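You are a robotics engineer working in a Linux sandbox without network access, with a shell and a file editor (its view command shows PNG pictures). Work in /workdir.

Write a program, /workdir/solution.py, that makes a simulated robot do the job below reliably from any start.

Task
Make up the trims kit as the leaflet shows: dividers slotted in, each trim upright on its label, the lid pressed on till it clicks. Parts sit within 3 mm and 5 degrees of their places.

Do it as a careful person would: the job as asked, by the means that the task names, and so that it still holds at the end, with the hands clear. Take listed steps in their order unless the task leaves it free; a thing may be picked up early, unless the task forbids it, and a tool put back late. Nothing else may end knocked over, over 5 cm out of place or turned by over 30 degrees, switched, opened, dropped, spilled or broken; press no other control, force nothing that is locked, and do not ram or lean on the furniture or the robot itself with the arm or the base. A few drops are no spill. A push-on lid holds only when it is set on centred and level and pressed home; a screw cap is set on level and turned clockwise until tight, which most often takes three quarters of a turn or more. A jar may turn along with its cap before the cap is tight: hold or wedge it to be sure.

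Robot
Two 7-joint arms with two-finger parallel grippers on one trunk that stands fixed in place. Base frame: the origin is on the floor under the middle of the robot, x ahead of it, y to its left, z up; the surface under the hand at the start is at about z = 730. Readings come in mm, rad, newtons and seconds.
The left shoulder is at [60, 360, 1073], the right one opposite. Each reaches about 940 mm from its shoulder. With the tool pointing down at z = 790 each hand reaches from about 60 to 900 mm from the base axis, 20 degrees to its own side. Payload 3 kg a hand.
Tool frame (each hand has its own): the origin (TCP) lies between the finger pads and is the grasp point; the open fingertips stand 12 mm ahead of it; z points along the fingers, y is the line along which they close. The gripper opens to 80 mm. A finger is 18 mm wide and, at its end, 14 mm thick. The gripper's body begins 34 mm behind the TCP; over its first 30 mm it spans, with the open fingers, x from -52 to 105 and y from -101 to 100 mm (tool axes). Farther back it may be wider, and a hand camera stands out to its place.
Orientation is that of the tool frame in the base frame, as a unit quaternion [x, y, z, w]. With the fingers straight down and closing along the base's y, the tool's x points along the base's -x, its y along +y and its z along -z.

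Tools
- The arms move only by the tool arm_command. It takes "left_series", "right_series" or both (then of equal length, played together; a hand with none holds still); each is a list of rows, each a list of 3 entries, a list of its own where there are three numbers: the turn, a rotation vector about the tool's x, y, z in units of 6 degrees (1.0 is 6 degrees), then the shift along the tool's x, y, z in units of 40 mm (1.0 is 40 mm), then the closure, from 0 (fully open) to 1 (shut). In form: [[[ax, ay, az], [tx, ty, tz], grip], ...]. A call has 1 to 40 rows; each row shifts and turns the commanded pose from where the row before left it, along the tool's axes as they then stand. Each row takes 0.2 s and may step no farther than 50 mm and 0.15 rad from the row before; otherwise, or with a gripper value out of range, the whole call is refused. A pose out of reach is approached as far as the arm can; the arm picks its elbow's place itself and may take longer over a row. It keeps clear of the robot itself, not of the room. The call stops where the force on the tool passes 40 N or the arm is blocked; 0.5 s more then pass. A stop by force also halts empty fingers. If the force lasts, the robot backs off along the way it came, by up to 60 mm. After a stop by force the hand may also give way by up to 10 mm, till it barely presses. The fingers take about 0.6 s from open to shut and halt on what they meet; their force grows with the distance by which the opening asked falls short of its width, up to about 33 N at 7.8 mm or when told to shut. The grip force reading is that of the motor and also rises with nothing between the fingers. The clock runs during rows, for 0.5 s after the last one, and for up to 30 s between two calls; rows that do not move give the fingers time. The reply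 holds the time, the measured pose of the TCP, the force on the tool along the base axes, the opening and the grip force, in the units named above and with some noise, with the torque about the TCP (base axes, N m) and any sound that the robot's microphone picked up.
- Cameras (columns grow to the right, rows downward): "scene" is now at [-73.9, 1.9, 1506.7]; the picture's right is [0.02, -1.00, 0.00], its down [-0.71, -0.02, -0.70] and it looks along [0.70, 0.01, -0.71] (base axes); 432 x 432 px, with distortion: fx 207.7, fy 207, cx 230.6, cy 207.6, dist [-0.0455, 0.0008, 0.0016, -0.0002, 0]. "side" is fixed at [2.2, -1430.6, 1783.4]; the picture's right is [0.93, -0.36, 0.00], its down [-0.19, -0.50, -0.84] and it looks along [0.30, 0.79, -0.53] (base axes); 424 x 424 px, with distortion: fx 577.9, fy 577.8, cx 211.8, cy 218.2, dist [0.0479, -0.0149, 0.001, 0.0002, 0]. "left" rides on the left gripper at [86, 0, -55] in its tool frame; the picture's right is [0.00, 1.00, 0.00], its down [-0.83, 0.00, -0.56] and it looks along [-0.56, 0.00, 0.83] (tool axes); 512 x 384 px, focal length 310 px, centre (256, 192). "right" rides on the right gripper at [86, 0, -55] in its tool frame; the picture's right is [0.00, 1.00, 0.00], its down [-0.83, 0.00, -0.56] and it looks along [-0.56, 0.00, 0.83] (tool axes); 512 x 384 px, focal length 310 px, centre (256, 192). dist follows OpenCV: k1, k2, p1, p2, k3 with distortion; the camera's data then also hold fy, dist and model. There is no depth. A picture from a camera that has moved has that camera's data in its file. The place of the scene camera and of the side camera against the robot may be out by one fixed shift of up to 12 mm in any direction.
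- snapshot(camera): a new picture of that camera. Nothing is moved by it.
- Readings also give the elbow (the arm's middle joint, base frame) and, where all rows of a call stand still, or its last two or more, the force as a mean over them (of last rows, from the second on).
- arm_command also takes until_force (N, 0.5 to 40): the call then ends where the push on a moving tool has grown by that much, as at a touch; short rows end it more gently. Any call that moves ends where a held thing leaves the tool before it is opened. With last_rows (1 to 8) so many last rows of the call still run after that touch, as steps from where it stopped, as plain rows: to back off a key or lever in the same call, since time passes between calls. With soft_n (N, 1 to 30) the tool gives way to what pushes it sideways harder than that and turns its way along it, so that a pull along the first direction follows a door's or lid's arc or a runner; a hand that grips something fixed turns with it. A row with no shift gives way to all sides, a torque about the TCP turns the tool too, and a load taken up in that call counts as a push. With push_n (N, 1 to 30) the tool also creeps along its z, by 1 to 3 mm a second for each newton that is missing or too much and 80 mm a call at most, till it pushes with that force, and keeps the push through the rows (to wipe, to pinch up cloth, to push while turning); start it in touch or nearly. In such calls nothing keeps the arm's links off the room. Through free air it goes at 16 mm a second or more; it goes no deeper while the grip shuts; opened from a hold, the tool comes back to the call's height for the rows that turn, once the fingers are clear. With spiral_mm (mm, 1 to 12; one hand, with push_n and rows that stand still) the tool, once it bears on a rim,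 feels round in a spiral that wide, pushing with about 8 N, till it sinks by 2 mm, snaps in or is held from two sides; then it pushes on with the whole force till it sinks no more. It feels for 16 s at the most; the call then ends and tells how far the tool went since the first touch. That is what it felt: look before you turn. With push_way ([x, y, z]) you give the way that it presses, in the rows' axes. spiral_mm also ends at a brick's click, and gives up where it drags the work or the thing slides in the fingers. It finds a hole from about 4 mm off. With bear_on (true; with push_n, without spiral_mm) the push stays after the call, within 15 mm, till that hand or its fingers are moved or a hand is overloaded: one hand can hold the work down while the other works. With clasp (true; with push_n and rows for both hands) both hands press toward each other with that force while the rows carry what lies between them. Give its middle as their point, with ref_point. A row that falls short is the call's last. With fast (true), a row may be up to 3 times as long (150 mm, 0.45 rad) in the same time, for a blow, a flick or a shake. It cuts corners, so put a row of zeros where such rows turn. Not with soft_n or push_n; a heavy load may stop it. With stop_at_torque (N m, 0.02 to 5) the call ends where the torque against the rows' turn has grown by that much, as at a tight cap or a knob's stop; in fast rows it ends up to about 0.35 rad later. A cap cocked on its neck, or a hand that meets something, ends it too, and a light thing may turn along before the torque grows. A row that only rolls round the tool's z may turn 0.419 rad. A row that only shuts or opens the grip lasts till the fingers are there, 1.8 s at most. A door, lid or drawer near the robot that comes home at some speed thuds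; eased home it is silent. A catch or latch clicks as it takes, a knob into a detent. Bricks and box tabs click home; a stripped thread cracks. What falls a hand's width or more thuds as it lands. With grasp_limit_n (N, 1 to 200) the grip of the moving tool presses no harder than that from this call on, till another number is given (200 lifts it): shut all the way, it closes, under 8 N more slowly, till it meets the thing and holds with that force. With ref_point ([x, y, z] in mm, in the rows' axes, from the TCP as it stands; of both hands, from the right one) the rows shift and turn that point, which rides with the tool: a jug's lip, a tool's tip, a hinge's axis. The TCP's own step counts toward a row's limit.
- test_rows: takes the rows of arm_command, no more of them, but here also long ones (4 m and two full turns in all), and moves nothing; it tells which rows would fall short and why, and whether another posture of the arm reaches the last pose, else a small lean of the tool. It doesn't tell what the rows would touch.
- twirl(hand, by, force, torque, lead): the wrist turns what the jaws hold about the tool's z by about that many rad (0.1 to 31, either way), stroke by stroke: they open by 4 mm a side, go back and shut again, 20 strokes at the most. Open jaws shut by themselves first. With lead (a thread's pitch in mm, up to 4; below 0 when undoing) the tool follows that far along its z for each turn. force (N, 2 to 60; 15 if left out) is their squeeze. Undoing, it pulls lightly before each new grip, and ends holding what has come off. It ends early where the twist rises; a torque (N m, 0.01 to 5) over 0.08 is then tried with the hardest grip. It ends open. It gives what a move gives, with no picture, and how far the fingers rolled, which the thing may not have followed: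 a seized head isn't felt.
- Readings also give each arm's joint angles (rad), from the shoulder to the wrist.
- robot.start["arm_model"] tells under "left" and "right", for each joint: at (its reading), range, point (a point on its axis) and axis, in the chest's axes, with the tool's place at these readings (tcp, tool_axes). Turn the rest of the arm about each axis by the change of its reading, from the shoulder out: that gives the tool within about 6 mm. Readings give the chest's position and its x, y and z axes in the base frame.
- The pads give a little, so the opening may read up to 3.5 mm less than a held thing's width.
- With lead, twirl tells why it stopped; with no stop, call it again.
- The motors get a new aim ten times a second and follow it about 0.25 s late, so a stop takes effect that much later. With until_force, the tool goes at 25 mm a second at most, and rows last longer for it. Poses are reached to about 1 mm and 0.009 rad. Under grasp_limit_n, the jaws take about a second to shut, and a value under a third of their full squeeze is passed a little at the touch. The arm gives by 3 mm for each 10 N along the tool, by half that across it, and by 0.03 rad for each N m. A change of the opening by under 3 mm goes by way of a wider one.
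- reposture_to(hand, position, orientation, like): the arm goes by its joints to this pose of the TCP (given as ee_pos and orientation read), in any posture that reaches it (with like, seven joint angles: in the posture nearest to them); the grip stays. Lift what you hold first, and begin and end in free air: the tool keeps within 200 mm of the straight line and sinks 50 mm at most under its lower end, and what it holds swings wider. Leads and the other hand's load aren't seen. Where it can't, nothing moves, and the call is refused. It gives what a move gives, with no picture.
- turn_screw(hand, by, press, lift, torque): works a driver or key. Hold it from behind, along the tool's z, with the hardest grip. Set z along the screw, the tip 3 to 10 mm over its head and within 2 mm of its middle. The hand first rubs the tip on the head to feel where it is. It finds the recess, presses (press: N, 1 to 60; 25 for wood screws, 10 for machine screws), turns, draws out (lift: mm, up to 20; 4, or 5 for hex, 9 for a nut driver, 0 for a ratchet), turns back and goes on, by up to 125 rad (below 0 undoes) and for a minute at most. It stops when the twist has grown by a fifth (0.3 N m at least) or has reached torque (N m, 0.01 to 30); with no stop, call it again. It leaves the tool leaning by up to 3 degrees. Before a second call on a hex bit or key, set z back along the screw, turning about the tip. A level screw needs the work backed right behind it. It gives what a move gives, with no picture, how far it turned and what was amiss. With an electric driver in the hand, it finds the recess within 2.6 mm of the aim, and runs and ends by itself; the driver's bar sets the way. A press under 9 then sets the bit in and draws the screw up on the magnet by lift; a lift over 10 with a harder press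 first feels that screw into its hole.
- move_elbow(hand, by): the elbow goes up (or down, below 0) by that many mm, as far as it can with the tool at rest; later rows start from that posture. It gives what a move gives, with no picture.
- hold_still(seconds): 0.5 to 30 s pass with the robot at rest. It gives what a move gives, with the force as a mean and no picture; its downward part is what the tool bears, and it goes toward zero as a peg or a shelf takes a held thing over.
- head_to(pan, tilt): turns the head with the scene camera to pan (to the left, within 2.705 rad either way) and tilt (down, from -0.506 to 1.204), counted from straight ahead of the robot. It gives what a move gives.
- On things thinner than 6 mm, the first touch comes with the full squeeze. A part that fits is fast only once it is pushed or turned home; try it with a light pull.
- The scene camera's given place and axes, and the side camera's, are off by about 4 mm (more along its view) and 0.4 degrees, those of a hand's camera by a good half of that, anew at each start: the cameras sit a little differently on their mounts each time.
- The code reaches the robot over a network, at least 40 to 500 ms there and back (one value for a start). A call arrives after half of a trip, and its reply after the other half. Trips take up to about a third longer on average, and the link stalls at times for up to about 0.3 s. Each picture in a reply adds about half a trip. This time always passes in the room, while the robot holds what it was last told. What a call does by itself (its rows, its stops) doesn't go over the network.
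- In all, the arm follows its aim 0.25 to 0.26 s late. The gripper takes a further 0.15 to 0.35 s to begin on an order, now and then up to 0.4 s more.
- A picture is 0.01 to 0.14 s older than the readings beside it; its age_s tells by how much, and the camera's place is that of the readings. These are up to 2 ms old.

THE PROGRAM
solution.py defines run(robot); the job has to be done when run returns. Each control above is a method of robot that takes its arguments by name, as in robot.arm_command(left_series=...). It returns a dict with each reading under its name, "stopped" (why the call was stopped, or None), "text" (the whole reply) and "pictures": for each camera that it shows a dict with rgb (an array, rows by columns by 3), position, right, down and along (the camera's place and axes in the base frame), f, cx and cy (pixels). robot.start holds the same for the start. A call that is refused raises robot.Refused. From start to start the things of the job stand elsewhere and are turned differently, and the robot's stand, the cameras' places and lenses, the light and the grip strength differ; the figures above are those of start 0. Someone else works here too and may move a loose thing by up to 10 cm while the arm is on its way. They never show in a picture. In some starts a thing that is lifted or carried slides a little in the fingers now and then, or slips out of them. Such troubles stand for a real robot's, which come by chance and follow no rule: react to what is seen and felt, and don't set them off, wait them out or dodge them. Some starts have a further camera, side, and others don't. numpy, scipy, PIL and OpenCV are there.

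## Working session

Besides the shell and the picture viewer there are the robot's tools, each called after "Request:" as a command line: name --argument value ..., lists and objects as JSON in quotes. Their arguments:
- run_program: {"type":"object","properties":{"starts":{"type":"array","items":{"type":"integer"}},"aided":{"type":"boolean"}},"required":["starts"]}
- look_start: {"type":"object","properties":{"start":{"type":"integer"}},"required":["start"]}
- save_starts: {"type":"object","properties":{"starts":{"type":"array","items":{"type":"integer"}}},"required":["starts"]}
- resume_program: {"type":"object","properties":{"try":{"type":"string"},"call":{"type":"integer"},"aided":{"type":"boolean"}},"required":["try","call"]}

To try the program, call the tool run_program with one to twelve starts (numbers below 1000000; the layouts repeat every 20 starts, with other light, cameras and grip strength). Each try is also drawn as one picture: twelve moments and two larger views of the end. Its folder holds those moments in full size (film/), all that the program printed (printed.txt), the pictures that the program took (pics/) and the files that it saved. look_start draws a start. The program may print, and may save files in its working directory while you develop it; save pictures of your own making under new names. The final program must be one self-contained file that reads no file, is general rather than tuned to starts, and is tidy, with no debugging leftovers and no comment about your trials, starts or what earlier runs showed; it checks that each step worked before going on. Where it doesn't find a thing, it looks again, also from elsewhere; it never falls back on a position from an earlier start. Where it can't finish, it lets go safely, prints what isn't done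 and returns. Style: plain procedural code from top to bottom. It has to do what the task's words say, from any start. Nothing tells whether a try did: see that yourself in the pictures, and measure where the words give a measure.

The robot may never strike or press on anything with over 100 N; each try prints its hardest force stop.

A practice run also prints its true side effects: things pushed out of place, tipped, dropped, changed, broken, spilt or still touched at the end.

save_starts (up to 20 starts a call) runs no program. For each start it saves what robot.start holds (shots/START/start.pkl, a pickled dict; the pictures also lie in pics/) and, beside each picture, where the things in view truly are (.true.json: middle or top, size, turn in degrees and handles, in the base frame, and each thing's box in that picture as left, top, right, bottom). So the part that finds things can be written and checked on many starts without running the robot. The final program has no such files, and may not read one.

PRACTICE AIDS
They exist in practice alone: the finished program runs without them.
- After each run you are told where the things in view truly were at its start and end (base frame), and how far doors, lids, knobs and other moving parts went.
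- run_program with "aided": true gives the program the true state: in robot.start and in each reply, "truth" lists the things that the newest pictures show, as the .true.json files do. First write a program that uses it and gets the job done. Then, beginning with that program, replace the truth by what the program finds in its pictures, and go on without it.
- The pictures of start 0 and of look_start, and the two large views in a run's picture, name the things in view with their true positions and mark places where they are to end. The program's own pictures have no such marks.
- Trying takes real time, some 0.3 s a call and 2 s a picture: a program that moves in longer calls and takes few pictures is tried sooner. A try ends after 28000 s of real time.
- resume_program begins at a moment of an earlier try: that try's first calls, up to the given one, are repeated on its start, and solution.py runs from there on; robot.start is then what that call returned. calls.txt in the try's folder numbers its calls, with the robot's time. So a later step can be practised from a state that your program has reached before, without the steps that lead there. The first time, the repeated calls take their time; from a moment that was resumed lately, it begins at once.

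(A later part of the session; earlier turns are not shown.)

```bash
cd /workdir && cat src/3_models.py src/4_room.py
```

```text
# ---------------------------------------------------------------- the things of the job

BOARD = TABLE + 8
CASE_FLOOR, DIVIDER_TOP, RIM = TABLE + 6, TABLE + 46, TABLE + 52
CELL_X, CELL_Y = (-91.7, -30.5, 30.5, 91.7), 33.8
SLOTS = (-61.0, 0.0, 61.0)
# In the leaflet's order: the trim, its make, its colour, and the column and row of its label.
KIT = [("needle tube", "tube", "green", 3, 1), ("blue spool", "spool", "blue", 2, 1),
       ("red spool", "spool", "red", 1, 1), ("white spool", "spool", "white", 0, 1),
       ("press stud tin", "tin", "grey", 3, -1), ("orange button pot", "pot", "orange", 2, -1),
       ("size label roll", "roll", "yellow", 1, -1), ("elastic roll", "roll", "black", 0, -1)]
SPARES = [("pink spool", "spool", "pink"), ("purple button pot", "pot", "purple")]
# Radius, height, height of the cap, radii of the foot, the body and the top face, and circles drawn on that face.
MAKES = {"spool": (14, 38, 2.1, 14, 13.3, 14.1, (3.2,)), "tube": (12, 39, 9.4, 10.3, 11.2, 11.8, ()),
         "pot": (17, 36, 6.2, 14.7, 16.2, 17, (11,)), "roll": (17, 30, 0, 17, 17, 17, (5.8, 8)),
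         "tin": (17, 28, 8.9, 16.1, 16.7, 15.9, ())}


def new_thing(name, half, shape, rests, **more):
    """`rests` lists how it can lie: the tilt about its y axis in degrees and the height of its middle."""
    facts = dict(p=None, R=None, supports=(TABLE, BOARD), yaw_range=180.0, seeds=6000, two_ended=False,
                 lost=False, home=False)
    return SimpleNamespace(name=name, half=np.array(half, float), shape=shape, rests=rests, **{**facts, **more})


def trim_thing(name, make, colour, cell):
    radius, height, cap, foot, body, face, circles = MAKES[make]
    top = height / 2
    two_ended = make in ("spool", "roll")
    side_tone = {"tube": "white", "pot": "grey", "tin": None}.get(make, colour)
    edges, spots = [], []
    for d in spokes(2, -160, 160):
        edges += edge(body * d - (top - 2) * Z, body * d + (top - cap - 1) * Z, (X, X), 3)
    for end in (1, -1):
        full = end > 0 or two_ended
        edges += ring(face if full else foot, end * top, end * Z, 28)
        edges += [mark for circle in circles if full for mark in ring(circle, end * top, end * Z, 10, False)]
        tone = "white" if make == "spool" else colour if full else "grey"
        spots += [((max(circles, default=0) + face) / 2 * d + end * top * Z, end * Z, tone)
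                  for d in spokes(10 if full and make != "spool" else 2)]
        if make == "spool":
            marks = 4 if colour == "white" else 16
            edges += [(radius * d + end * (top - cap) * Z, np.cross(Z, d), end * Z, end * Z) for d in spokes(marks, -65, 65)]
            edges += [(12.8 * d + end * (top - cap) * Z, np.cross(Z, d), -end * Z, -end * Z) for d in spokes(marks, -60, 60)]
    if make == "tin":
        edges += ring(radius, top - 1, Z, 28)
    if make in ("tube", "pot"):
        edges += [(radius * d + (top - cap) * Z, np.cross(Z, d), d, d) for d in spokes(10, -80, 80)]
        spots += [(radius * d + (top - cap / 2) * Z, d, colour) for d in spokes(6, -60, 60)]
    if side_tone:
        spots += [(body * d + z * Z, d, side_tone) for d in spokes(3, -50, 50)
                  for z in np.linspace(7 - top, top - cap - 7, 4 if two_ended else 2)]
    rests = [(0, top), (90, radius)]
    in_cell = model([mark for mark in edges if mark[0][2] > top - 12], [spot for spot in spots if spot[0][2] > top - 12], True)
    hull = np.concatenate([(radius + 2) * spokes(12) + end * (top + 2) * Z for end in (1, -1)])
    return new_thing(name, (radius, radius, top), model(edges, spots, True), rests, seeds=2500, two_ended=two_ended,
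                     colour=colour, cell=cell, in_cell=in_cell, width=2 * radius, opaque=[hull])


def case_shape(slots):
    """The case as it looks with dividers in these slots."""
    edges = outline(-125, 125, -69, 69, 26) + outline(-122.1, 122.1, -66.1, 66.1, 26)
    edges += outline(-125, 125, -69, 69, -26, -Z, 12)
    spots = [(mark[0], Z, "case") for mark in outline(-123.5, 123.5, -67.5, 67.5, 26, pitch=25)]
    for _, _, colour, column, row in KIT:
        x, y = (column - 1.5) * 61.05, row * 33.85
        edges += outline(x - 24.9, x + 24.9, y - 25.65, y + 25.65, -19.6, pitch=16 if slots else 8)
        spots += [((x + a, y + b, -19.6), Z, colour) for a in (-15, 15) for b in (-17, 0)]
    for x, yaw in slots:
        along, across = (118 * X, Y) if yaw == 0 else (62 * Y, X)
        ends = [np.array([x, 0, 20]) + side * along for side in (1, -1)]
        edges += [mark for side in (1.6, -1.6) for mark in edge(ends[0] + side * across, ends[1] + side * across, pitch=9)]
        spots += [(mark[0], Z, "cream") for mark in edge(*ends, pitch=20)]
    return model(edges, spots)


def divider_thing(name, half_length, notches, slot):
    edges = [mark for y in (1.45, -1.45) for mark in edge((4 - half_length, y, 20), (half_length - 4, y, 20))]
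    for side in (1, -1):
        edges += edge((4 - half_length, side * 1.5, -19.6), (half_length - 4, side * 1.5, -19.6), (side * Y, side * Y), 12)
        for x, z, face, pitch in ((half_length - 3.2, 20, Z, 0.3), (half_length, 17, side * X, 0.5), (half_length, -17, side * X, 0.5)):
            edges += edge((side * x, -1.1, z), (side * x, 1.1, z), (face, face), pitch)
        edges += [mark for y in (1, -1) for mark in
                  edge((side * half_length, y * 1.5, -14), (side * half_length, y * 1.5, 16), (y * Y, y * Y), 4)]
        edges += [mark for x in notches for mark in edge((x + side * 4.1, -1.1, 20), (x + side * 4.1, 1.1, 20), pitch=0.4)]
    spots = [(mark[0], Z, "cream") for mark in edge((3 - half_length, 0, 20), (half_length - 3, 0, 20), pitch=8)]
    return new_thing(name, (half_length, 1.5, 20), model(edges, spots), [(0, 20)], supports=(BOARD,), seeds=12000,
                     slot=slot, width=3, opaque=[block(-half_length - 2, min(half_length, 60), -3, 3, -21, 21)])


def lid_thing():
    edges = outline(-127.5, 127.5, -71.5, 71.5, -7.2, pitch=8) + outline(-127.5, 127.5, -71.5, 71.5, -14, -Z, 8)
    edges += [(p, way, -out, -out) for p, way, _, out in outline(-125.5, 125.5, -69.5, 69.5, -14, pitch=8)]
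    edges += outline(-29.4, 29.4, -7.55, 7.55, 13, pitch=2.5) + outline(-30, 30, -8, 8, -1, -Z, 3)
    edges += [mark for x in (1, -1) for y in (1, -1) for mark in edge((x * 29.5, y * 7.6, 0), (x * 29.5, y * 7.6, 12), (x * X, y * Y), 4)]
    spots = [((x, y, 14), Z, "case") for x in np.linspace(-26, 26, 7) for y in (-4, 4)]
    return new_thing("lid", (127.5, 71.5, 14), model(edges, spots), [(0, 14)], supports=(TABLE, BOARD, RIM), width=16,
                     opaque=[block(-32, 32, -9, 9, -3, 15)])


def board_thing():
    spots = [((x, y, 4), Z, "board") for x in (-130, -45, 45, 130) for y in (-120, -40, 40, 120)]
    shape = model(outline(-145, 145, -135, 135, 4, pitch=8), spots)
    return new_thing("board", (145, 135, 4), shape, [(0, 4)], supports=(TABLE,), yaw_range=6.0, seeds=10000)


def leaflet_thing():
    corners = [(-40, -210, 150), (-40, -210, -150), (-40, 210, -150), (-40, 210, 150)]
    edges = [mark for a, b in zip(corners, corners[1:]) for mark in edge(a, b, (-X, -X), 8)]
    spots = [((-40, y, z), -X, "white") for y in np.linspace(-200, 200, 12) for z in (-142, -120, -60, 0)]
    return new_thing("leaflet", (40, 210, 150), model(edges, spots), [(28, 114)], supports=(TABLE,), yaw_range=6.0)


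def distance_to(thing, points):
    """How far the points lie outside the thing, in mm; below zero inside it."""
    local = np.abs((points - thing.p) @ thing.R)
    if thing.shape.turned:
        beyond = np.stack([np.hypot(local[..., 0], local[..., 1]), local[..., 2]], axis=-1) - thing.half[1:]
    else:
        beyond = local - thing.half
    return np.linalg.norm(beyond.clip(0), axis=-1) + beyond.max(axis=-1).clip(None, 0)


def hull_of(trim):
    return trim.p + trim.opaque[0] @ trim.R.T


def showing(views, thing, p):
    """The views whose frame the thing at p reaches into."""
    return [view for view in views if (np.abs(pixels(view, p) - view.centre)
            < view.centre + view.focal * thing.half.max() / np.linalg.norm(p - view.eye)).all()]


def tilt_of(R):
    return np.degrees(np.arccos(np.clip(R[2, 2], -1, 1)))


def nearest_eye(views, p):
    return min((view.eye for view in views), key=lambda eye: np.linalg.norm(p - eye))


def rest_on(views, thing, fit, tilt, height):
    """The fit again, with the thing held to that tilt and its middle to that height."""
    heading = fit.R[:, 2] if tilt else fit.R[:, 0]
    R = rotation(Z * np.arctan2(heading[1], heading[0])) @ rotation(Y * np.radians(tilt))
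    ray = fit.p - nearest_eye(views, fit.p)
    turn = 0 if thing.shape.turned and tilt != 90 else 40 / thing.half.max()
    return polish(views, thing.shape, (fit.p + ray * (height - fit.p[2]) / ray[2], R), (1, 1, 0, 0, 0, turn),
                  blurs=(1, 1, 1, 0, 0, 0, 0, 0), crowd=80)


def propped(views, lid, fit, count=4000):
    """For each of some heights, the likeliest pose of the lid with its handle on the same sight line and a side or end propped up."""
    supports = CHANCE.choice(lid.supports, count)
    slopes = CHANCE.choice([(34, 0), (0, 22), (4, 0)], count) * CHANCE.uniform(-1, 1, (count, 1)) * (supports < RIM)[:, None]
    angles = np.c_[slopes, np.full(count, np.degrees(np.arctan2(fit.R[1, 0], fit.R[0, 0])))]
    turns = Rotation.from_euler("xyz", CHANCE.normal(angles, (1, 1, 2)), degrees=True).as_matrix()
    eye = nearest_eye(views, fit.p)
    ray = fit.p + 10 * fit.R[:, 2] - eye
    heights = supports + np.abs(turns[:, 2]) @ lid.half + 10 * turns[:, 2, 2]
    places = eye + np.outer((heights - eye[2]) / ray[2], ray) - 10 * turns[..., 2] + CHANCE.normal(0, 2.5, (count, 3))
    worth = merit(*match(views, lid.shape.sketch, places, turns, 3)[:2])
    bands = np.digitize(places[:, 2], TABLE + np.array([28, 40, 58]))
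    return [(places[i], turns[i]) for i in (np.argmax(worth + 9 * (bands == band)) for band in range(4))]


def slide_about(views, thing, pose, spread):
    """A fit on the level, and a second one if the thing looks likelier farther along its length, where its edges repeat."""
    fit = polish(views, thing.shape, pose, spread, crowd=120)
    places = fit.p + np.outer(np.arange(-25, 26), fit.R[:, 0])
    best = places[merit(*match(views, thing.shape, places, np.tile(fit.R, (len(places), 1, 1)), 1)[:2]).argmax()]
    if np.linalg.norm(best - fit.p) < 3:
        return [fit]
    return [fit, polish(views, thing.shape, (best, fit.R), np.array(spread) / 3, blurs=(1, 1, 1, 0, 0, 0, 0, 0), crowd=80)]


def refit(views, thing, pose, loose=3.0):
    """Fits of the thing near the given pose; those in which it has only slid, or rests flat, count for more."""
    turn = min(8.0, 35 * loose / thing.half.max())
    slid = [] if thing.shape.turned else slide_about(views, thing, pose, (loose, loose, 0, 0, 0, turn))
    if len(thing.supports) == 1:
        return slid
    tip = turn if thing.shape.turned else 1.5
    spread, blurs = (loose, loose, loose, tip, tip, 0 if thing.shape.turned else turn), (2,) * 4 + (1,) * 5 + (0,) * 9
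    fits = [polish(views, thing.shape, pose, spread, pose[1], blurs)]
    if not thing.shape.turned:
        fits += [polish(views, thing.shape, seed, spread, seed[1], blurs) for seed in propped(views, thing, fits[0])]
    for fit in fits:
        if fit.R[2, 2] < (0 if thing.two_ended else -0.7):
            fit.R = fit.R @ rotation(np.pi * X)
        askew = min(abs(tilt_of(fit.R) - tilt) for tilt, _ in thing.rests)
        fit.quality *= 0.75 if thing.shape.turned and askew < 11 else 0.88
    best = max(fits, key=lambda fit: fit.merit)
    return slid + fits + [rest_on(views, thing, best, tilt, support + height) for tilt, height in thing.rests for support in thing.supports
                          if abs(tilt_of(best.R) - tilt) < 35 and abs(support + height - best.p[2]) < 14]


def guesses(view, thing, others):
    """Poses that put some spot of the thing onto a pixel of its tone."""
    shape, tones = thing.shape, view.tones[1::2, 1::2].reshape(-1, 4)
    rows, columns = np.mgrid[1:view.tones.shape[0]:2, 1:view.tones.shape[1]:2].reshape(2, -1)
    spots = CHANCE.integers(len(shape.tones), size=len(tones))
    lit = tones[:, :3] - shape.turned * CHANCE.random((len(tones), 1), np.float32) * SIDE_SHADE
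    fitting = likeness(lit, shape.tones[spots]) * tones[:, 3] > np.maximum(0.35, likeness(tones, TONES["wood"]))
    rays = np.c_[(np.c_[columns, rows][fitting] - view.centre) / view.focal, np.ones(fitting.sum())] @ view.axes
    ground = view.eye + rays * (TABLE + 22 - view.eye[2]) / np.minimum(rays[:, 2:], -1e-3)
    wanted = (ground[:, 0] > 250) & (np.hypot(ground[:, 0], ground[:, 1]) < 1150)
    for other in others:
        wanted[wanted] = distance_to(other, ground[wanted]) > (14 if other.half[2] > 22 else 2)
    if wanted.sum() < 4:
        return np.zeros((0, 3)), np.zeros((0, 3, 3))
    pick = CHANCE.choice(np.flatnonzero(wanted), min(thing.seeds, thing.seeds * wanted.sum() // 150))
    rests = thing.rests + ([thing.rests[0], (22, thing.rests[0][1])] if shape.turned else [])
    tilts, heights = np.array(rests, float)[CHANCE.integers(len(rests), size=len(pick))].T
    yaws = CHANCE.uniform(-thing.yaw_range, thing.yaw_range, len(pick))
    turns = Rotation.from_euler("yz", np.c_[tilts, yaws], degrees=True).as_matrix()
    arms = turns @ shape.points[shape.count + spots[fitting][pick], :, None]
    levels = CHANCE.choice(thing.supports, len(pick)) + heights + arms[:, 2, 0]
    return view.eye + rays[pick] * ((levels - view.eye[2]) / rays[pick, 2])[:, None] - arms[..., 0], turns


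def apart(thing, pose, other_pose):
    """Whether two poses of a thing are too far from each other to be the same find."""
    return (np.abs((other_pose[0] - pose[0]) @ pose[1]) > 0.7 * thing.half + 6).any()


def wood_share(views, p, radius):
    """How much of a circle round p looks like bare wood, in the view that shows most of it so."""
    circle = np.r_[p[:2], TABLE + 4] + radius * spokes(24)
    shares = [0.0]
    for view in views:
        u, v = pixels(view, circle).astype(np.float32).T[:, None]
        seen = cv2.remap(view.tones, u.copy(), v.copy(), cv2.INTER_LINEAR)[0]
        shares.append(((likeness(seen, TONES["wood"]) > 0.3) * seen[:, 3]).sum() / max(seen[:, 3].sum(), 12))
    return max(shares)


def plausible(views, thing, p, others):
    """Whether the thing can be at p: at a height where it may rest, and not within another thing."""
    heights = [height for _, height in thing.rests]
    return (TABLE + min(heights) - 5 < p[2] < max(thing.supports) + max(heights) + 14
            and all(distance_to(other, p) > 6 for other in others)
            and (not thing.shape.turned or wood_share(views, p, 45) > 0.25))


def search(views, thing, others, leads=10):
    """Where the thing may be in these views, away from the other things."""
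    if thing.shape.turned:
        views = [hide(view, [hull_of(other) for other in others if other.shape.turned and (other.p - view.eye) @ view.axes[2] > 30])
                 for view in views]
    found = []
    for view in views:
        places, turns = guesses(view, thing, others)
        for shape, keep in ((thing.shape.sketch.sketch, 300), (thing.shape, 100)) if len(places) else ():
            edges, tones, share = match([view], shape, places, turns, 2 + (thing.half[1] > 60))
            worth = (edges + 0.1) * tones * np.minimum(1, share / 0.25)
            best = np.argsort(-worth)[:keep]
            worth, places, turns = worth[best], places[best], turns[best]
        found += zip(worth, places, turns) if len(places) else []
    starts = []
    for _, p, R in sorted(found, key=lambda lead: -lead[0]):
        if (len(starts) < leads and sum(not apart(thing, start, (p, R)) for start in starts) < 4
                and plausible(views, thing, p, others)):
            starts.append((p, R))
    turn = min(15.0, 200 / thing.half.max())
    spread = (4, 4, 3, turn, turn, 0) if thing.shape.turned else (6, 6, 0, 0, 0, turn)
    rough = [polish(showing(views, thing, p), thing.shape, (p, R), spread, R if thing.shape.turned else np.eye(3),
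                    blurs=(3, 3, 2, 2, 2, 1, 1, 1), crowd=64) for p, R in starts]
    chosen = []
    for lead in sorted(rough, key=lambda one: -one.quality):
        if len(chosen) < max(2, leads // 5) and all(apart(thing, pose, (lead.p, lead.R)) for pose in chosen):
            chosen.append((lead.p, lead.R))
    fits = [fit for pose in chosen for fit in refit(showing(views, thing, pose[0]) or views, thing, pose, 2.0)]
    return [fit for fit in fits if plausible(views, thing, fit.p, others)]


# ---------------------------------------------------------------- keeping clear of things

def block(x0, x1, y0, y1, z0, z1, pitch=1000.0):
    """Points on the surface of a box; just its corners unless a pitch is given."""
    spans = ((x0, x1), (y0, y1), (z0, z1))
    grid = np.stack(np.meshgrid(*(np.linspace(a, b, 2 + int(abs(b - a) / pitch)) for a, b in spans)), axis=-1).reshape(-1, 3)
    return grid[(grid[:, :, None] == np.array(spans)).any(axis=(1, 2))]


def finger_blocks(gap, margin=0.0, pitch=1000.0):
    parts = ((9, 14.3, -5, TIP), (10, 21, -16, -5), (12, 26, -34, -16))
    return [block(-half - margin, half + margin, side * (gap / 2 - margin / 2), side * (gap / 2 + thick + margin),
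                  back, front + margin, pitch) for half, thick, back, front in parts for side in (1, -1)]


BODY = np.concatenate([block(-22, 22, -101, 101, -50, -34, 14), block(-32, 32, -103, 103, -100, -50, 22),
                       block(-52, -28, -17, 17, -80, -44, 13), block(70, 107, -22, 22, -85, -46, 13),
                       block(30, 70, -20, 20, -85, -56, 20), block(-48, 48, -48, 48, -250, -100, 45)])


def hand_points(gap, load=None):
    """Points on the hand and on what it holds, in the tool frame."""
    parts = [BODY, *finger_blocks(gap, pitch=8.0)]
    if load:
        (a, b, c) = load.thing.half
        parts.append(load.p + block(-a, a, -b, b, -c, c, max(a, b) / 5 + 6) @ load.R.T)
    return np.concatenate(parts)


def standing_about(job, *but):
    """The things outside the case whose place is known, other than these and the one in the hand."""
    left_out = (*but, job.load and job.load.thing)
    return [thing for thing in job.things
            if thing.p is not None and not thing.lost and not thing.home and all(thing is not one for one in left_out)]


def clearance(things, points, places, turns):
    """For each tool pose, how far the points stay from the table and the things."""
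    world = (places[:, None] + points @ turns.transpose(0, 2, 1)).astype(np.float32)
    room = world[..., 2].min(axis=1) - TABLE
    for thing in things:
        near = np.flatnonzero(distance_to(thing, places) < 260)
        low = world[near, :, 2].min(axis=0, initial=np.inf) < thing.p[2] + np.abs(thing.R[2]) @ thing.half + 45
        if low.any():
            room[near] = np.minimum(room[near], distance_to(thing, world[near][:, low]).min(axis=1))
    return room


def take_turn(job, hand):
    """One hand works at a time; the other one gets out of its way."""
    if job.busy not in (None, hand):
        park(job, job.busy)
    job.busy = hand


def travel(job, hand, p, R):
    """Go up, across above everything and down to the pose."""
    take_turn(job, hand)
    start = tool(job, hand)
    load = job.load if job.load and job.load.hand == hand else None
    points = hand_points(gap_of(job, hand), load)
    for height in range(835, 1000, 25):
        over_start, over_goal = (np.r_[place[:2], max(height, place[2])] for place in (start[0], p))
        across = line(hand, (over_start, start[1]), (over_goal, R), 32.0 if load else 44.0)
        places, turns = (np.array(column) for column in zip(*across))
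        lowest = (places[:, 2:] + turns[:, 2] @ points.T).min()
        if lowest > RIM + 12 and clearance(standing_about(job), points, places, turns).min() > 12:
            break
    up = line(hand, start, (over_start, start[1]), 25.0) if over_start[2] > start[0][2] else []
    down = line(hand, (over_goal, R), (p, R), 25.0) if over_goal[2] > p[2] else []
    play(job, {hand: up + across + down})


def elbow_swing(job, hand):
    return abs(job.reply[hand + "_joint angles"][2])


def park(job, hand):
    """Take the hand aside and, if its elbow has wandered round, give the arm its easy posture again."""
    travel(job, hand, PARKED[hand], DOWN)
    if elbow_swing(job, hand) > 0.7 and np.linalg.norm(tool(job, hand)[0] - PARKED[hand]) < 50:
        with suppress(job.robot.Refused):
            job.reply = job.robot.reposture_to(hand=hand, position=PARKED[hand].tolist(), orientation=[0, 1, 0, 0], like=PARKED_JOINTS)
    job.busy = None


# ---------------------------------------------------------------- looking

def aim_view(job, view):
    """Give the view its camera's place, from the tool's pose and the camera's mount as far as it is known."""
    (p, R), mount = view.tool, job.mount[view.hand]
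    view.eye = p + R @ (CAMERA_PLACE + mount[:3])
    view.axes = CAMERA_AXES @ (R @ rotation(np.radians(mount[3:]))).T
    return view


def photograph(job, hand):
    picture = job.robot.snapshot(camera=hand)["pictures"][hand]
    rgb = np.asarray(picture["rgb"])
    return aim_view(job, SimpleNamespace(hand=hand, rgb=rgb, focal=picture["f"], centre=(np.array(rgb.shape[1::-1]) - 1) / 2,
                                         tool=tool(job, hand), gap=gap_of(job, hand)))


def prepare(job, view, target=None):
    """Make the picture ready for matching, without the fingers, their load and trims that may hide the target."""
    blockers = finger_blocks(view.gap, 2.5)
    if job.load and job.load.hand == view.hand and target is not job.load.thing:
        blockers += [job.load.p + corners @ job.load.R.T for corners in job.load.thing.opaque]
    blockers = [view.tool[0] + corners @ view.tool[1].T for corners in blockers]
    if target and not (job.load and target is job.load.thing):
        blockers += [hull_of(other) for other in standing_about(job, target) if other.shape.turned
                     and 30 < (other.p - view.eye) @ view.axes[2] < (target.p - view.eye) @ view.axes[2]]
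    return hide(develop(view, job.wood[view.hand]), blockers)


def look(job, hand, target=None):
    return prepare(job, photograph(job, hand), target)


def survey(job):
    """Pictures of the whole table from both hands."""
    if job.busy:
        park(job, job.busy)
    views = []
    for x, pitch, right_y, left_y in ((420, 15, -480, 160), (420, 15, -160, 480), (560, 10, 0, 570),
                                      (560, 10, -320, 280), (710, 0, -480, 160), (710, 0, -160, 480)):
        goals = {hand: (np.array([x, y, 985.0]), turned(Y, pitch) @ DOWN) for hand, y in zip(HANDS, (left_y, right_y))}
        play(job, {hand: line(hand, tool(job, hand), goal, 44.0) for hand, goal in goals.items()})
        views += [photograph(job, hand) for hand in HANDS]
    play(job, {hand: line(hand, tool(job, hand), (PARKED[hand], DOWN), 44.0) for hand in HANDS})
    for hand in HANDS:
        middles = [tones_of(view.rgb)[60:260, 60:450, 1:].reshape(-1, 2) for view in views if view.hand == hand]
        job.wood.setdefault(hand, np.median(np.concatenate(middles), axis=0))
    job.survey = [prepare(job, view) for view in views]
    return job.survey


def look_at(job, hand, target, distance, wrist=0.0, slant=15.0):
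    """A picture of the target from about that far, with the wrist turned and the sight line slanted by about so many degrees."""
    leans = np.radians([(a, b) for a in range(-36, 37, 9) for b in range(-36, 37, 9) if np.hypot(a, b) < 42])
    options = [(attitude(easy_yaw(hand, target) + np.radians(wrist * share), lean), distance + more,
                (1 - share) * 90 + np.degrees(np.linalg.norm(lean)) * 0.6 + more / 4)
               for lean in leans for share in (1, 0.6, 0) for more in (0, 50, 110)]
    turns, distances, cost = (np.array(column) for column in zip(*options))
    sight = turns @ CAMERA_AXES[2]
    places = target - sight * distances[:, None] - turns @ CAMERA_PLACE
    cost += np.abs(np.degrees(np.arccos(-sight[:, 2])) - slant)
    usable = np.flatnonzero(within_reach(hand, places, turns, 10) & (places[:, 2] > RIM + 55) & (places[:, 2] < 1030))
    points = hand_points(gap_of(job, hand), job.load if job.load and job.load.hand == hand else None)
    for i in usable[np.argsort(cost[usable])][:40]:
        if clearance(standing_about(job), points, places[i:i + 1], turns[i:i + 1])[0] > 30 and arm_can(job, hand, [(places[i], turns[i])]):
            travel(job, hand, places[i], turns[i])
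            return [look(job, hand)]
    return []


def convincing(job, views, thing, fit, doubt=0.0):
    """Whether the fit is good, and no trim of the same make has tones that suit it better by more than `doubt`."""
    rivals = [match(views, other.shape, fit.p[None], fit.R[None], 0)[1][0] - doubt for other in job.things
              if other is not thing and other.shape.turned and np.array_equal(other.half, thing.half)]
    return fit.edges > 0.36 and fit.tones > max([0.22] + rivals) and fit.share > 0.12


def borne_out(job, thing, fit):
    """False if the fit has the lid cut into the case, or a trim tilted or at the wrong height where it has only one level to rest on."""
    if thing is job.lid:
        return distance_to(job.case, fit.p + block(-125, 125, -69, 69, -3, -3, 20) @ fit.R.T).min() > -4
    if not thing.shape.turned or any(board.p is None for board in job.boards):
        return True
    beyond = min((np.abs((fit.p - board.p) @ board.R) - board.half)[:2].max() for board in job.boards)
    level = BOARD if beyond < 0 else TABLE
    return abs(beyond) < 25 or any(abs(tilt_of(fit.R) - tilt) < 4 and abs(fit.p[2] - level - height) < 2 for tilt, height in thing.rests)


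def recognise(job, thing, views):
    """Bring the thing's pose up to date from these views, wherever it is in them; False if it isn't there."""
    def best():
        return max(fits, key=lambda fit: fit.quality * (1 if borne_out(job, thing, fit) else 0.7))

    near = showing(views, thing, thing.p) if thing.p is not None and not thing.lost else []
    fits = [fit for fit in refit(near, thing, (thing.p, thing.R)) if convincing(job, near, thing, fit, 0.1)] if near else []
    if not fits or np.linalg.norm(best().p - thing.p) > (6 if thing.shape.turned else 2.5):
        may_lie_on = job.case if thing is job.lid and thing.lost else None
        others = [other for other in standing_about(job, thing, may_lie_on) if (other.name == "board") == (thing.name == "board")]
        fits += [fit for fit in search(views, thing, others) if convincing(job, showing(views, thing, fit.p), thing, fit)]
    if fits:
        thing.p, thing.R, thing.lost = best().p, best().R, False
    return bool(fits)


def find_again(job, hand, thing):
    """Look for a thing that isn't where it was: from above its last place, then all over the table."""
    thing.lost = True
    for wrist in (0, 100, -100) if thing.p is not None else ():
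        if recognise(job, thing, look_at(job, hand, thing.p, 310, wrist, 33)):
            return
    if not recognise(job, thing, survey(job)):
        raise Mishap(f"the {thing.name} is nowhere to be seen")


def calibrate(job):
    """Work out how each camera sits on its hand, from how the case appears from several sides."""
    case, views = job.case, list(job.survey)
    for _ in range(3):
        for hand in HANDS:
            for wrist in (100, 0, -100):
                views += look_at(job, hand, case.p - 20 * Z, 220, wrist * SIDE[hand])
        sights = []
        for view in showing(views, case, case.p):
            fit = polish([view], case.shape, (case.p, case.R), (3.5, 3.5, 3, 0.4, 0.4, 0.8), blurs=(3, 3) + (2,) * 4 + (1,) * 4 + (0,) * 12)
            if fit.share > 0.5 and fit.edges > 0.55:
                sights.append((view, view.axes @ (fit.p - view.eye), view.axes @ fit.R, fit.share * 220 / np.linalg.norm(fit.p - view.eye)))

        def misfit(unknowns):
            job.mount = dict(zip(HANDS, unknowns[:12].reshape(2, 6)))
            p, R = case.p + np.r_[unknowns[12:14], 0], turned(Z, unknowns[14]) @ case.R
            errors = [0.2 * unknowns[:12] / np.tile(np.repeat([2.5, 0.25], 3), 2)]
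            for view, seen_p, seen_R, weight in sights:
                aim_view(job, view)
                errors += [weight * (view.eye + seen_p @ view.axes - p), weight * np.degrees(rotvec(view.axes.T @ seen_R @ R.T)) * (1, 1, 2)]
            return np.concatenate(errors)

        solved = least_squares(misfit, np.zeros(15)).x
        errors = misfit(solved)
        counts = [sum(view.hand == hand and not any(view is old for old in job.survey) for view, *_ in sights) for hand in HANDS]
        if np.abs(errors).max() < 1.0 and min(counts) >= 1 and sum(counts) >= 4:
            case.p, case.R = case.p + np.r_[solved[12:14], 0], turned(Z, solved[14]) @ case.R
            for view in job.survey:
                aim_view(job, view)
            return
        job.mount = {hand: np.zeros(6) for hand in HANDS}
        find_again(job, job.busy, case)
        views = []
    raise Mishap("the cameras could not be checked against the case")


def take_stock(job):
    """Find the case, check the cameras on it, and then find everything else, the plainest things first."""
    survey(job)
    if not recognise(job, job.case, job.survey):
        find_again(job, "right", job.case)
    recognise(job, job.leaflet, job.survey)
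    calibrate(job)
    for thing in job.things:
        if thing is not job.case:
            recognise(job, thing, job.survey)
```

```bash
cd /workdir && cat src/5_handling.py
```

```text
# ---------------------------------------------------------------- picking up and putting down

HOVER = 55.0


def in_case(job, x, y, z):
    return np.r_[(job.case.p + job.case.R @ (x, y, 0))[:2], z]


def nearest_hand(thing):
    return "left" if thing.p is not None and thing.p[1] > 0 else "right"


def best_plan(job, options, hands, ignore=None, load=None):
    """The cheapest option that a hand can reach, from a hover behind it, without touching anything."""
    if not options:
        return None
    places, turns, gaps, cost = (np.array([getattr(option, key) for option in options]) for key in ("p", "R", "gap", "cost"))
    reach = np.array([[hand in option.hands for option in options] & within_reach(hand, places, turns)
                      & within_reach(hand, places - HOVER * turns[..., 2], turns) for hand in hands])
    room = np.zeros(len(options))
    for gap in np.unique(gaps):
        some = np.flatnonzero((gaps == gap) & reach.any(axis=0))
        room[some] = clearance(standing_about(job, ignore), hand_points(gap), places[some], turns[some])
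    cost = np.array([cost - 2 * room.clip(0, 14) + 0.06 * degrees_between(turns, tool(job, hand)[1]) + 12 * (hand != job.busy)
                     + 4 * np.abs(twist(hand, places, turns)) + 15 * ~within_reach(hand, places, turns, 20) for hand in hands])
    cost[~(reach & (room > 2))] = np.inf
    for _ in range(12):
        h, i = np.unravel_index(cost.argmin(), cost.shape)
        if np.isinf(cost[h, i]):
            break
        if arm_can(job, hands[h], [(places[i] - HOVER * turns[i][:, 2], turns[i]), (places[i], turns[i])]):
            options[i].hand = hands[h]
            return options[i]
        cost[h, (degrees_between(turns, turns[i]) < 12) & (np.linalg.norm(places - places[i], axis=1) < 70)] = np.inf
    return None


def option(p, R, gap, cost=0.0, hands=HANDS, **more):
    return SimpleNamespace(p=p, R=R, gap=gap, cost=cost, hands=hands, **{"other_end": False, "endwise": False, "direct": False, **more})


def hover_over(job, thing, grasps):
    """Choose a grasp and hover behind it until a fresh look finds the thing where that grasp expects it; None if there is no grasp."""
    last = None
    for _ in range(7):
        if thing.lost or thing.p is None:
            find_again(job, nearest_hand(thing), thing)
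            last = None
        plan = best_plan(job, grasps(job, thing), HANDS, ignore=thing)
        if not plan:
            return None
        if last and last.hand == plan.hand and np.linalg.norm(plan.p - last.p) < 14 and degrees_between(plan.R, last.R) < 20:
            return plan
        travel(job, plan.hand, plan.p - HOVER * plan.R[:, 2], plan.R)
        set_gap(job, plan.hand, plan.gap)
        thing.lost = not recognise(job, thing, [look(job, plan.hand, thing)])
        last = plan
    raise Mishap(f"the {thing.name} could not be pinned down")


def grasp(job, thing, plan):
    """From the hover, take the thing and lift it; job.load then tells how it sits in the hand."""
    hand, back = plan.hand, -HOVER * plan.R[:, 2]
    width = 2 * thing.half[2] if plan.endwise else thing.width
    set_gap(job, hand, plan.gap)
    glide(job, hand, plan.p + 0.65 * back, plan.R)
    if not steer(job, hand, plan.p, plan.R, until_force=4) and np.linalg.norm(tool(job, hand)[0] - plan.p) > 2.5:
        shift(job, hand, back)
        raise Mishap(f"the fingers met something on the way to the {thing.name}")
    set_gap(job, hand, 0)
    if not max(0.5 * width, width - 4.5) < gap_of(job, hand) < width + 2:
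        set_gap(job, hand, plan.gap)
        shift(job, hand, back)
        raise Mishap(f"the fingers did not close on the {thing.name}")
    p, R = tool(job, hand)
    held_R = R.T @ thing.R @ turned(X, 180 * plan.other_end)
    if plan.endwise:
        square = turned(X, -90 * np.sign(held_R[1, 2]))
    else:
        square = turned(Y, np.degrees(np.arctan2(-held_R[0, 2], -held_R[2, 2]))) @ DOWN @ turned(Z, 180 * (held_R[1, 1] < 0))
    job.load = SimpleNamespace(hand=hand, thing=thing, p=R.T @ (thing.p - p) * (1, 0, 1), R=square, width=width, plan=plan)
    shift(job, hand, 12 * Z, 4.0)


def feel_load(job, view):
    """Measure from the picture how a trim really sits between the fingers."""
    load = job.load
    if not load.thing.shape.turned:
        return
    p, R = view.tool
    views = [prepare(job, view, load.thing)]
    fits = [polish(views, load.thing.shape, (p + R @ load.p, R @ load.R), (1.5 * loose, 0.3, 1.5 * loose, 0, 2.5 * loose, 0), R,
                   (3, 3, 2, 2, 2, 2) + (1,) * 7) for loose in (0.4, 1.5, 3.5)]
    fit = max(fits, key=lambda one: one.merit + 0.08 * (one is fits[0]))
    seen_p, seen_R = R.T @ (fit.p - p), R.T @ fit.R
    if fit.edges > 0.3 and (np.linalg.norm(seen_p - load.p) > 2.5 or degrees_between(seen_R, load.R) > 3):
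        load.p, load.R = seen_p, seen_R


def let_go(job, gap):
    """Open the fingers, note where the thing is left and draw back along the tool."""
    load, job.load = job.load, None
    p, R = tool(job, load.hand)
    load.thing.p, load.thing.R = p + R @ load.p, R @ load.R
    set_gap(job, load.hand, gap)
    start = tool(job, load.hand)
    clear, hover = ((start[0] - far * R[:, 2], R) for far in (21, HOVER))
    play(job, {load.hand: line(load.hand, start, clear, 6.0) + line(load.hand, clear, hover, 20.0)})


def put_back(job):
    """Set the load down where it was taken from."""
    plan = job.load.plan
    travel(job, plan.hand, plan.p + 45 * Z, plan.R)
    glide(job, plan.hand, plan.p - 3 * Z, plan.R, 5.0, until_force=6)
    let_go(job, plan.gap)


def hover_over_case(job, tool_poses):
    """Carry the load over the case until a fresh look finds the case unmoved; then the tool pose to aim for."""
    load = job.load
    for _ in range(5):
        poses = [pose for pose in tool_poses() if within_reach(load.hand, *pose)]
        if not poses:
            put_back(job)
            raise Mishap("the case has got out of reach")
        p, R = min(poses, key=lambda pose: abs(twist(load.hand, *pose) - 0.5 * twist(load.hand, *tool(job, load.hand))))
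        lowest = (hand_points(gap_of(job, load.hand), load) @ R[2]).min()
        travel(job, load.hand, np.r_[p[:2], RIM + 12 - lowest], R)
        view = photograph(job, load.hand)
        feel_load(job, view)
        if not recognise(job, job.case, [prepare(job, view)]):
            find_again(job, load.hand, job.case)
            continue
        aim = min(tool_poses(), key=lambda pose: degrees_between(pose[1], R))
        if np.linalg.norm((aim[0] - p)[:2]) < 10 and degrees_between(aim[1], R) < 5:
            return aim
    raise Mishap("the case could not be pinned down")


def poses_to_set(job, x, y, z, yaw):
    """The two tool poses that put the load level at that place of the case, either way round."""
    turns = [job.case.R @ turned(Z, yaw + half_turn) @ job.load.R.T for half_turn in (0, 180)]
    return [(in_case(job, x, y, z) - R @ job.load.p, R) for R in turns]


def feel_for_seat(job):
    """Bear down lightly with the load and circle until it drops in."""
    hand = job.load.hand
    p, R = tool(job, hand)
    play(job, {hand: [(p, R)] * 2}, push_n=9, spiral_mm=8, push_way=(R.T @ -Z).tolist())


def fingertips_onto(job, hand, top, force, yaws=(0, 90, 180, 270)):
    """Bring the shut fingers straight down on a point until they push with that force; the height where they stop."""
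    turns = [job.case.R @ turned(Z, yaw) @ DOWN for yaw in yaws]
    R = min(turns, key=lambda R: degrees_between(R, tool(job, hand)[1]) + 360 * ~within_reach(hand, top + TIP * Z, R))
    travel(job, hand, np.r_[top[:2], RIM + HOVER], R)
    set_gap(job, hand, 0)
    steer(job, hand, np.r_[top[:2], max(top[2], DIVIDER_TOP) + TIP + 9], R, until_force=5)
    glide(job, hand, top + (TIP - 8) * Z, R, 3.0, until_force=force)
    return tool(job, hand)[0][2] - TIP
```

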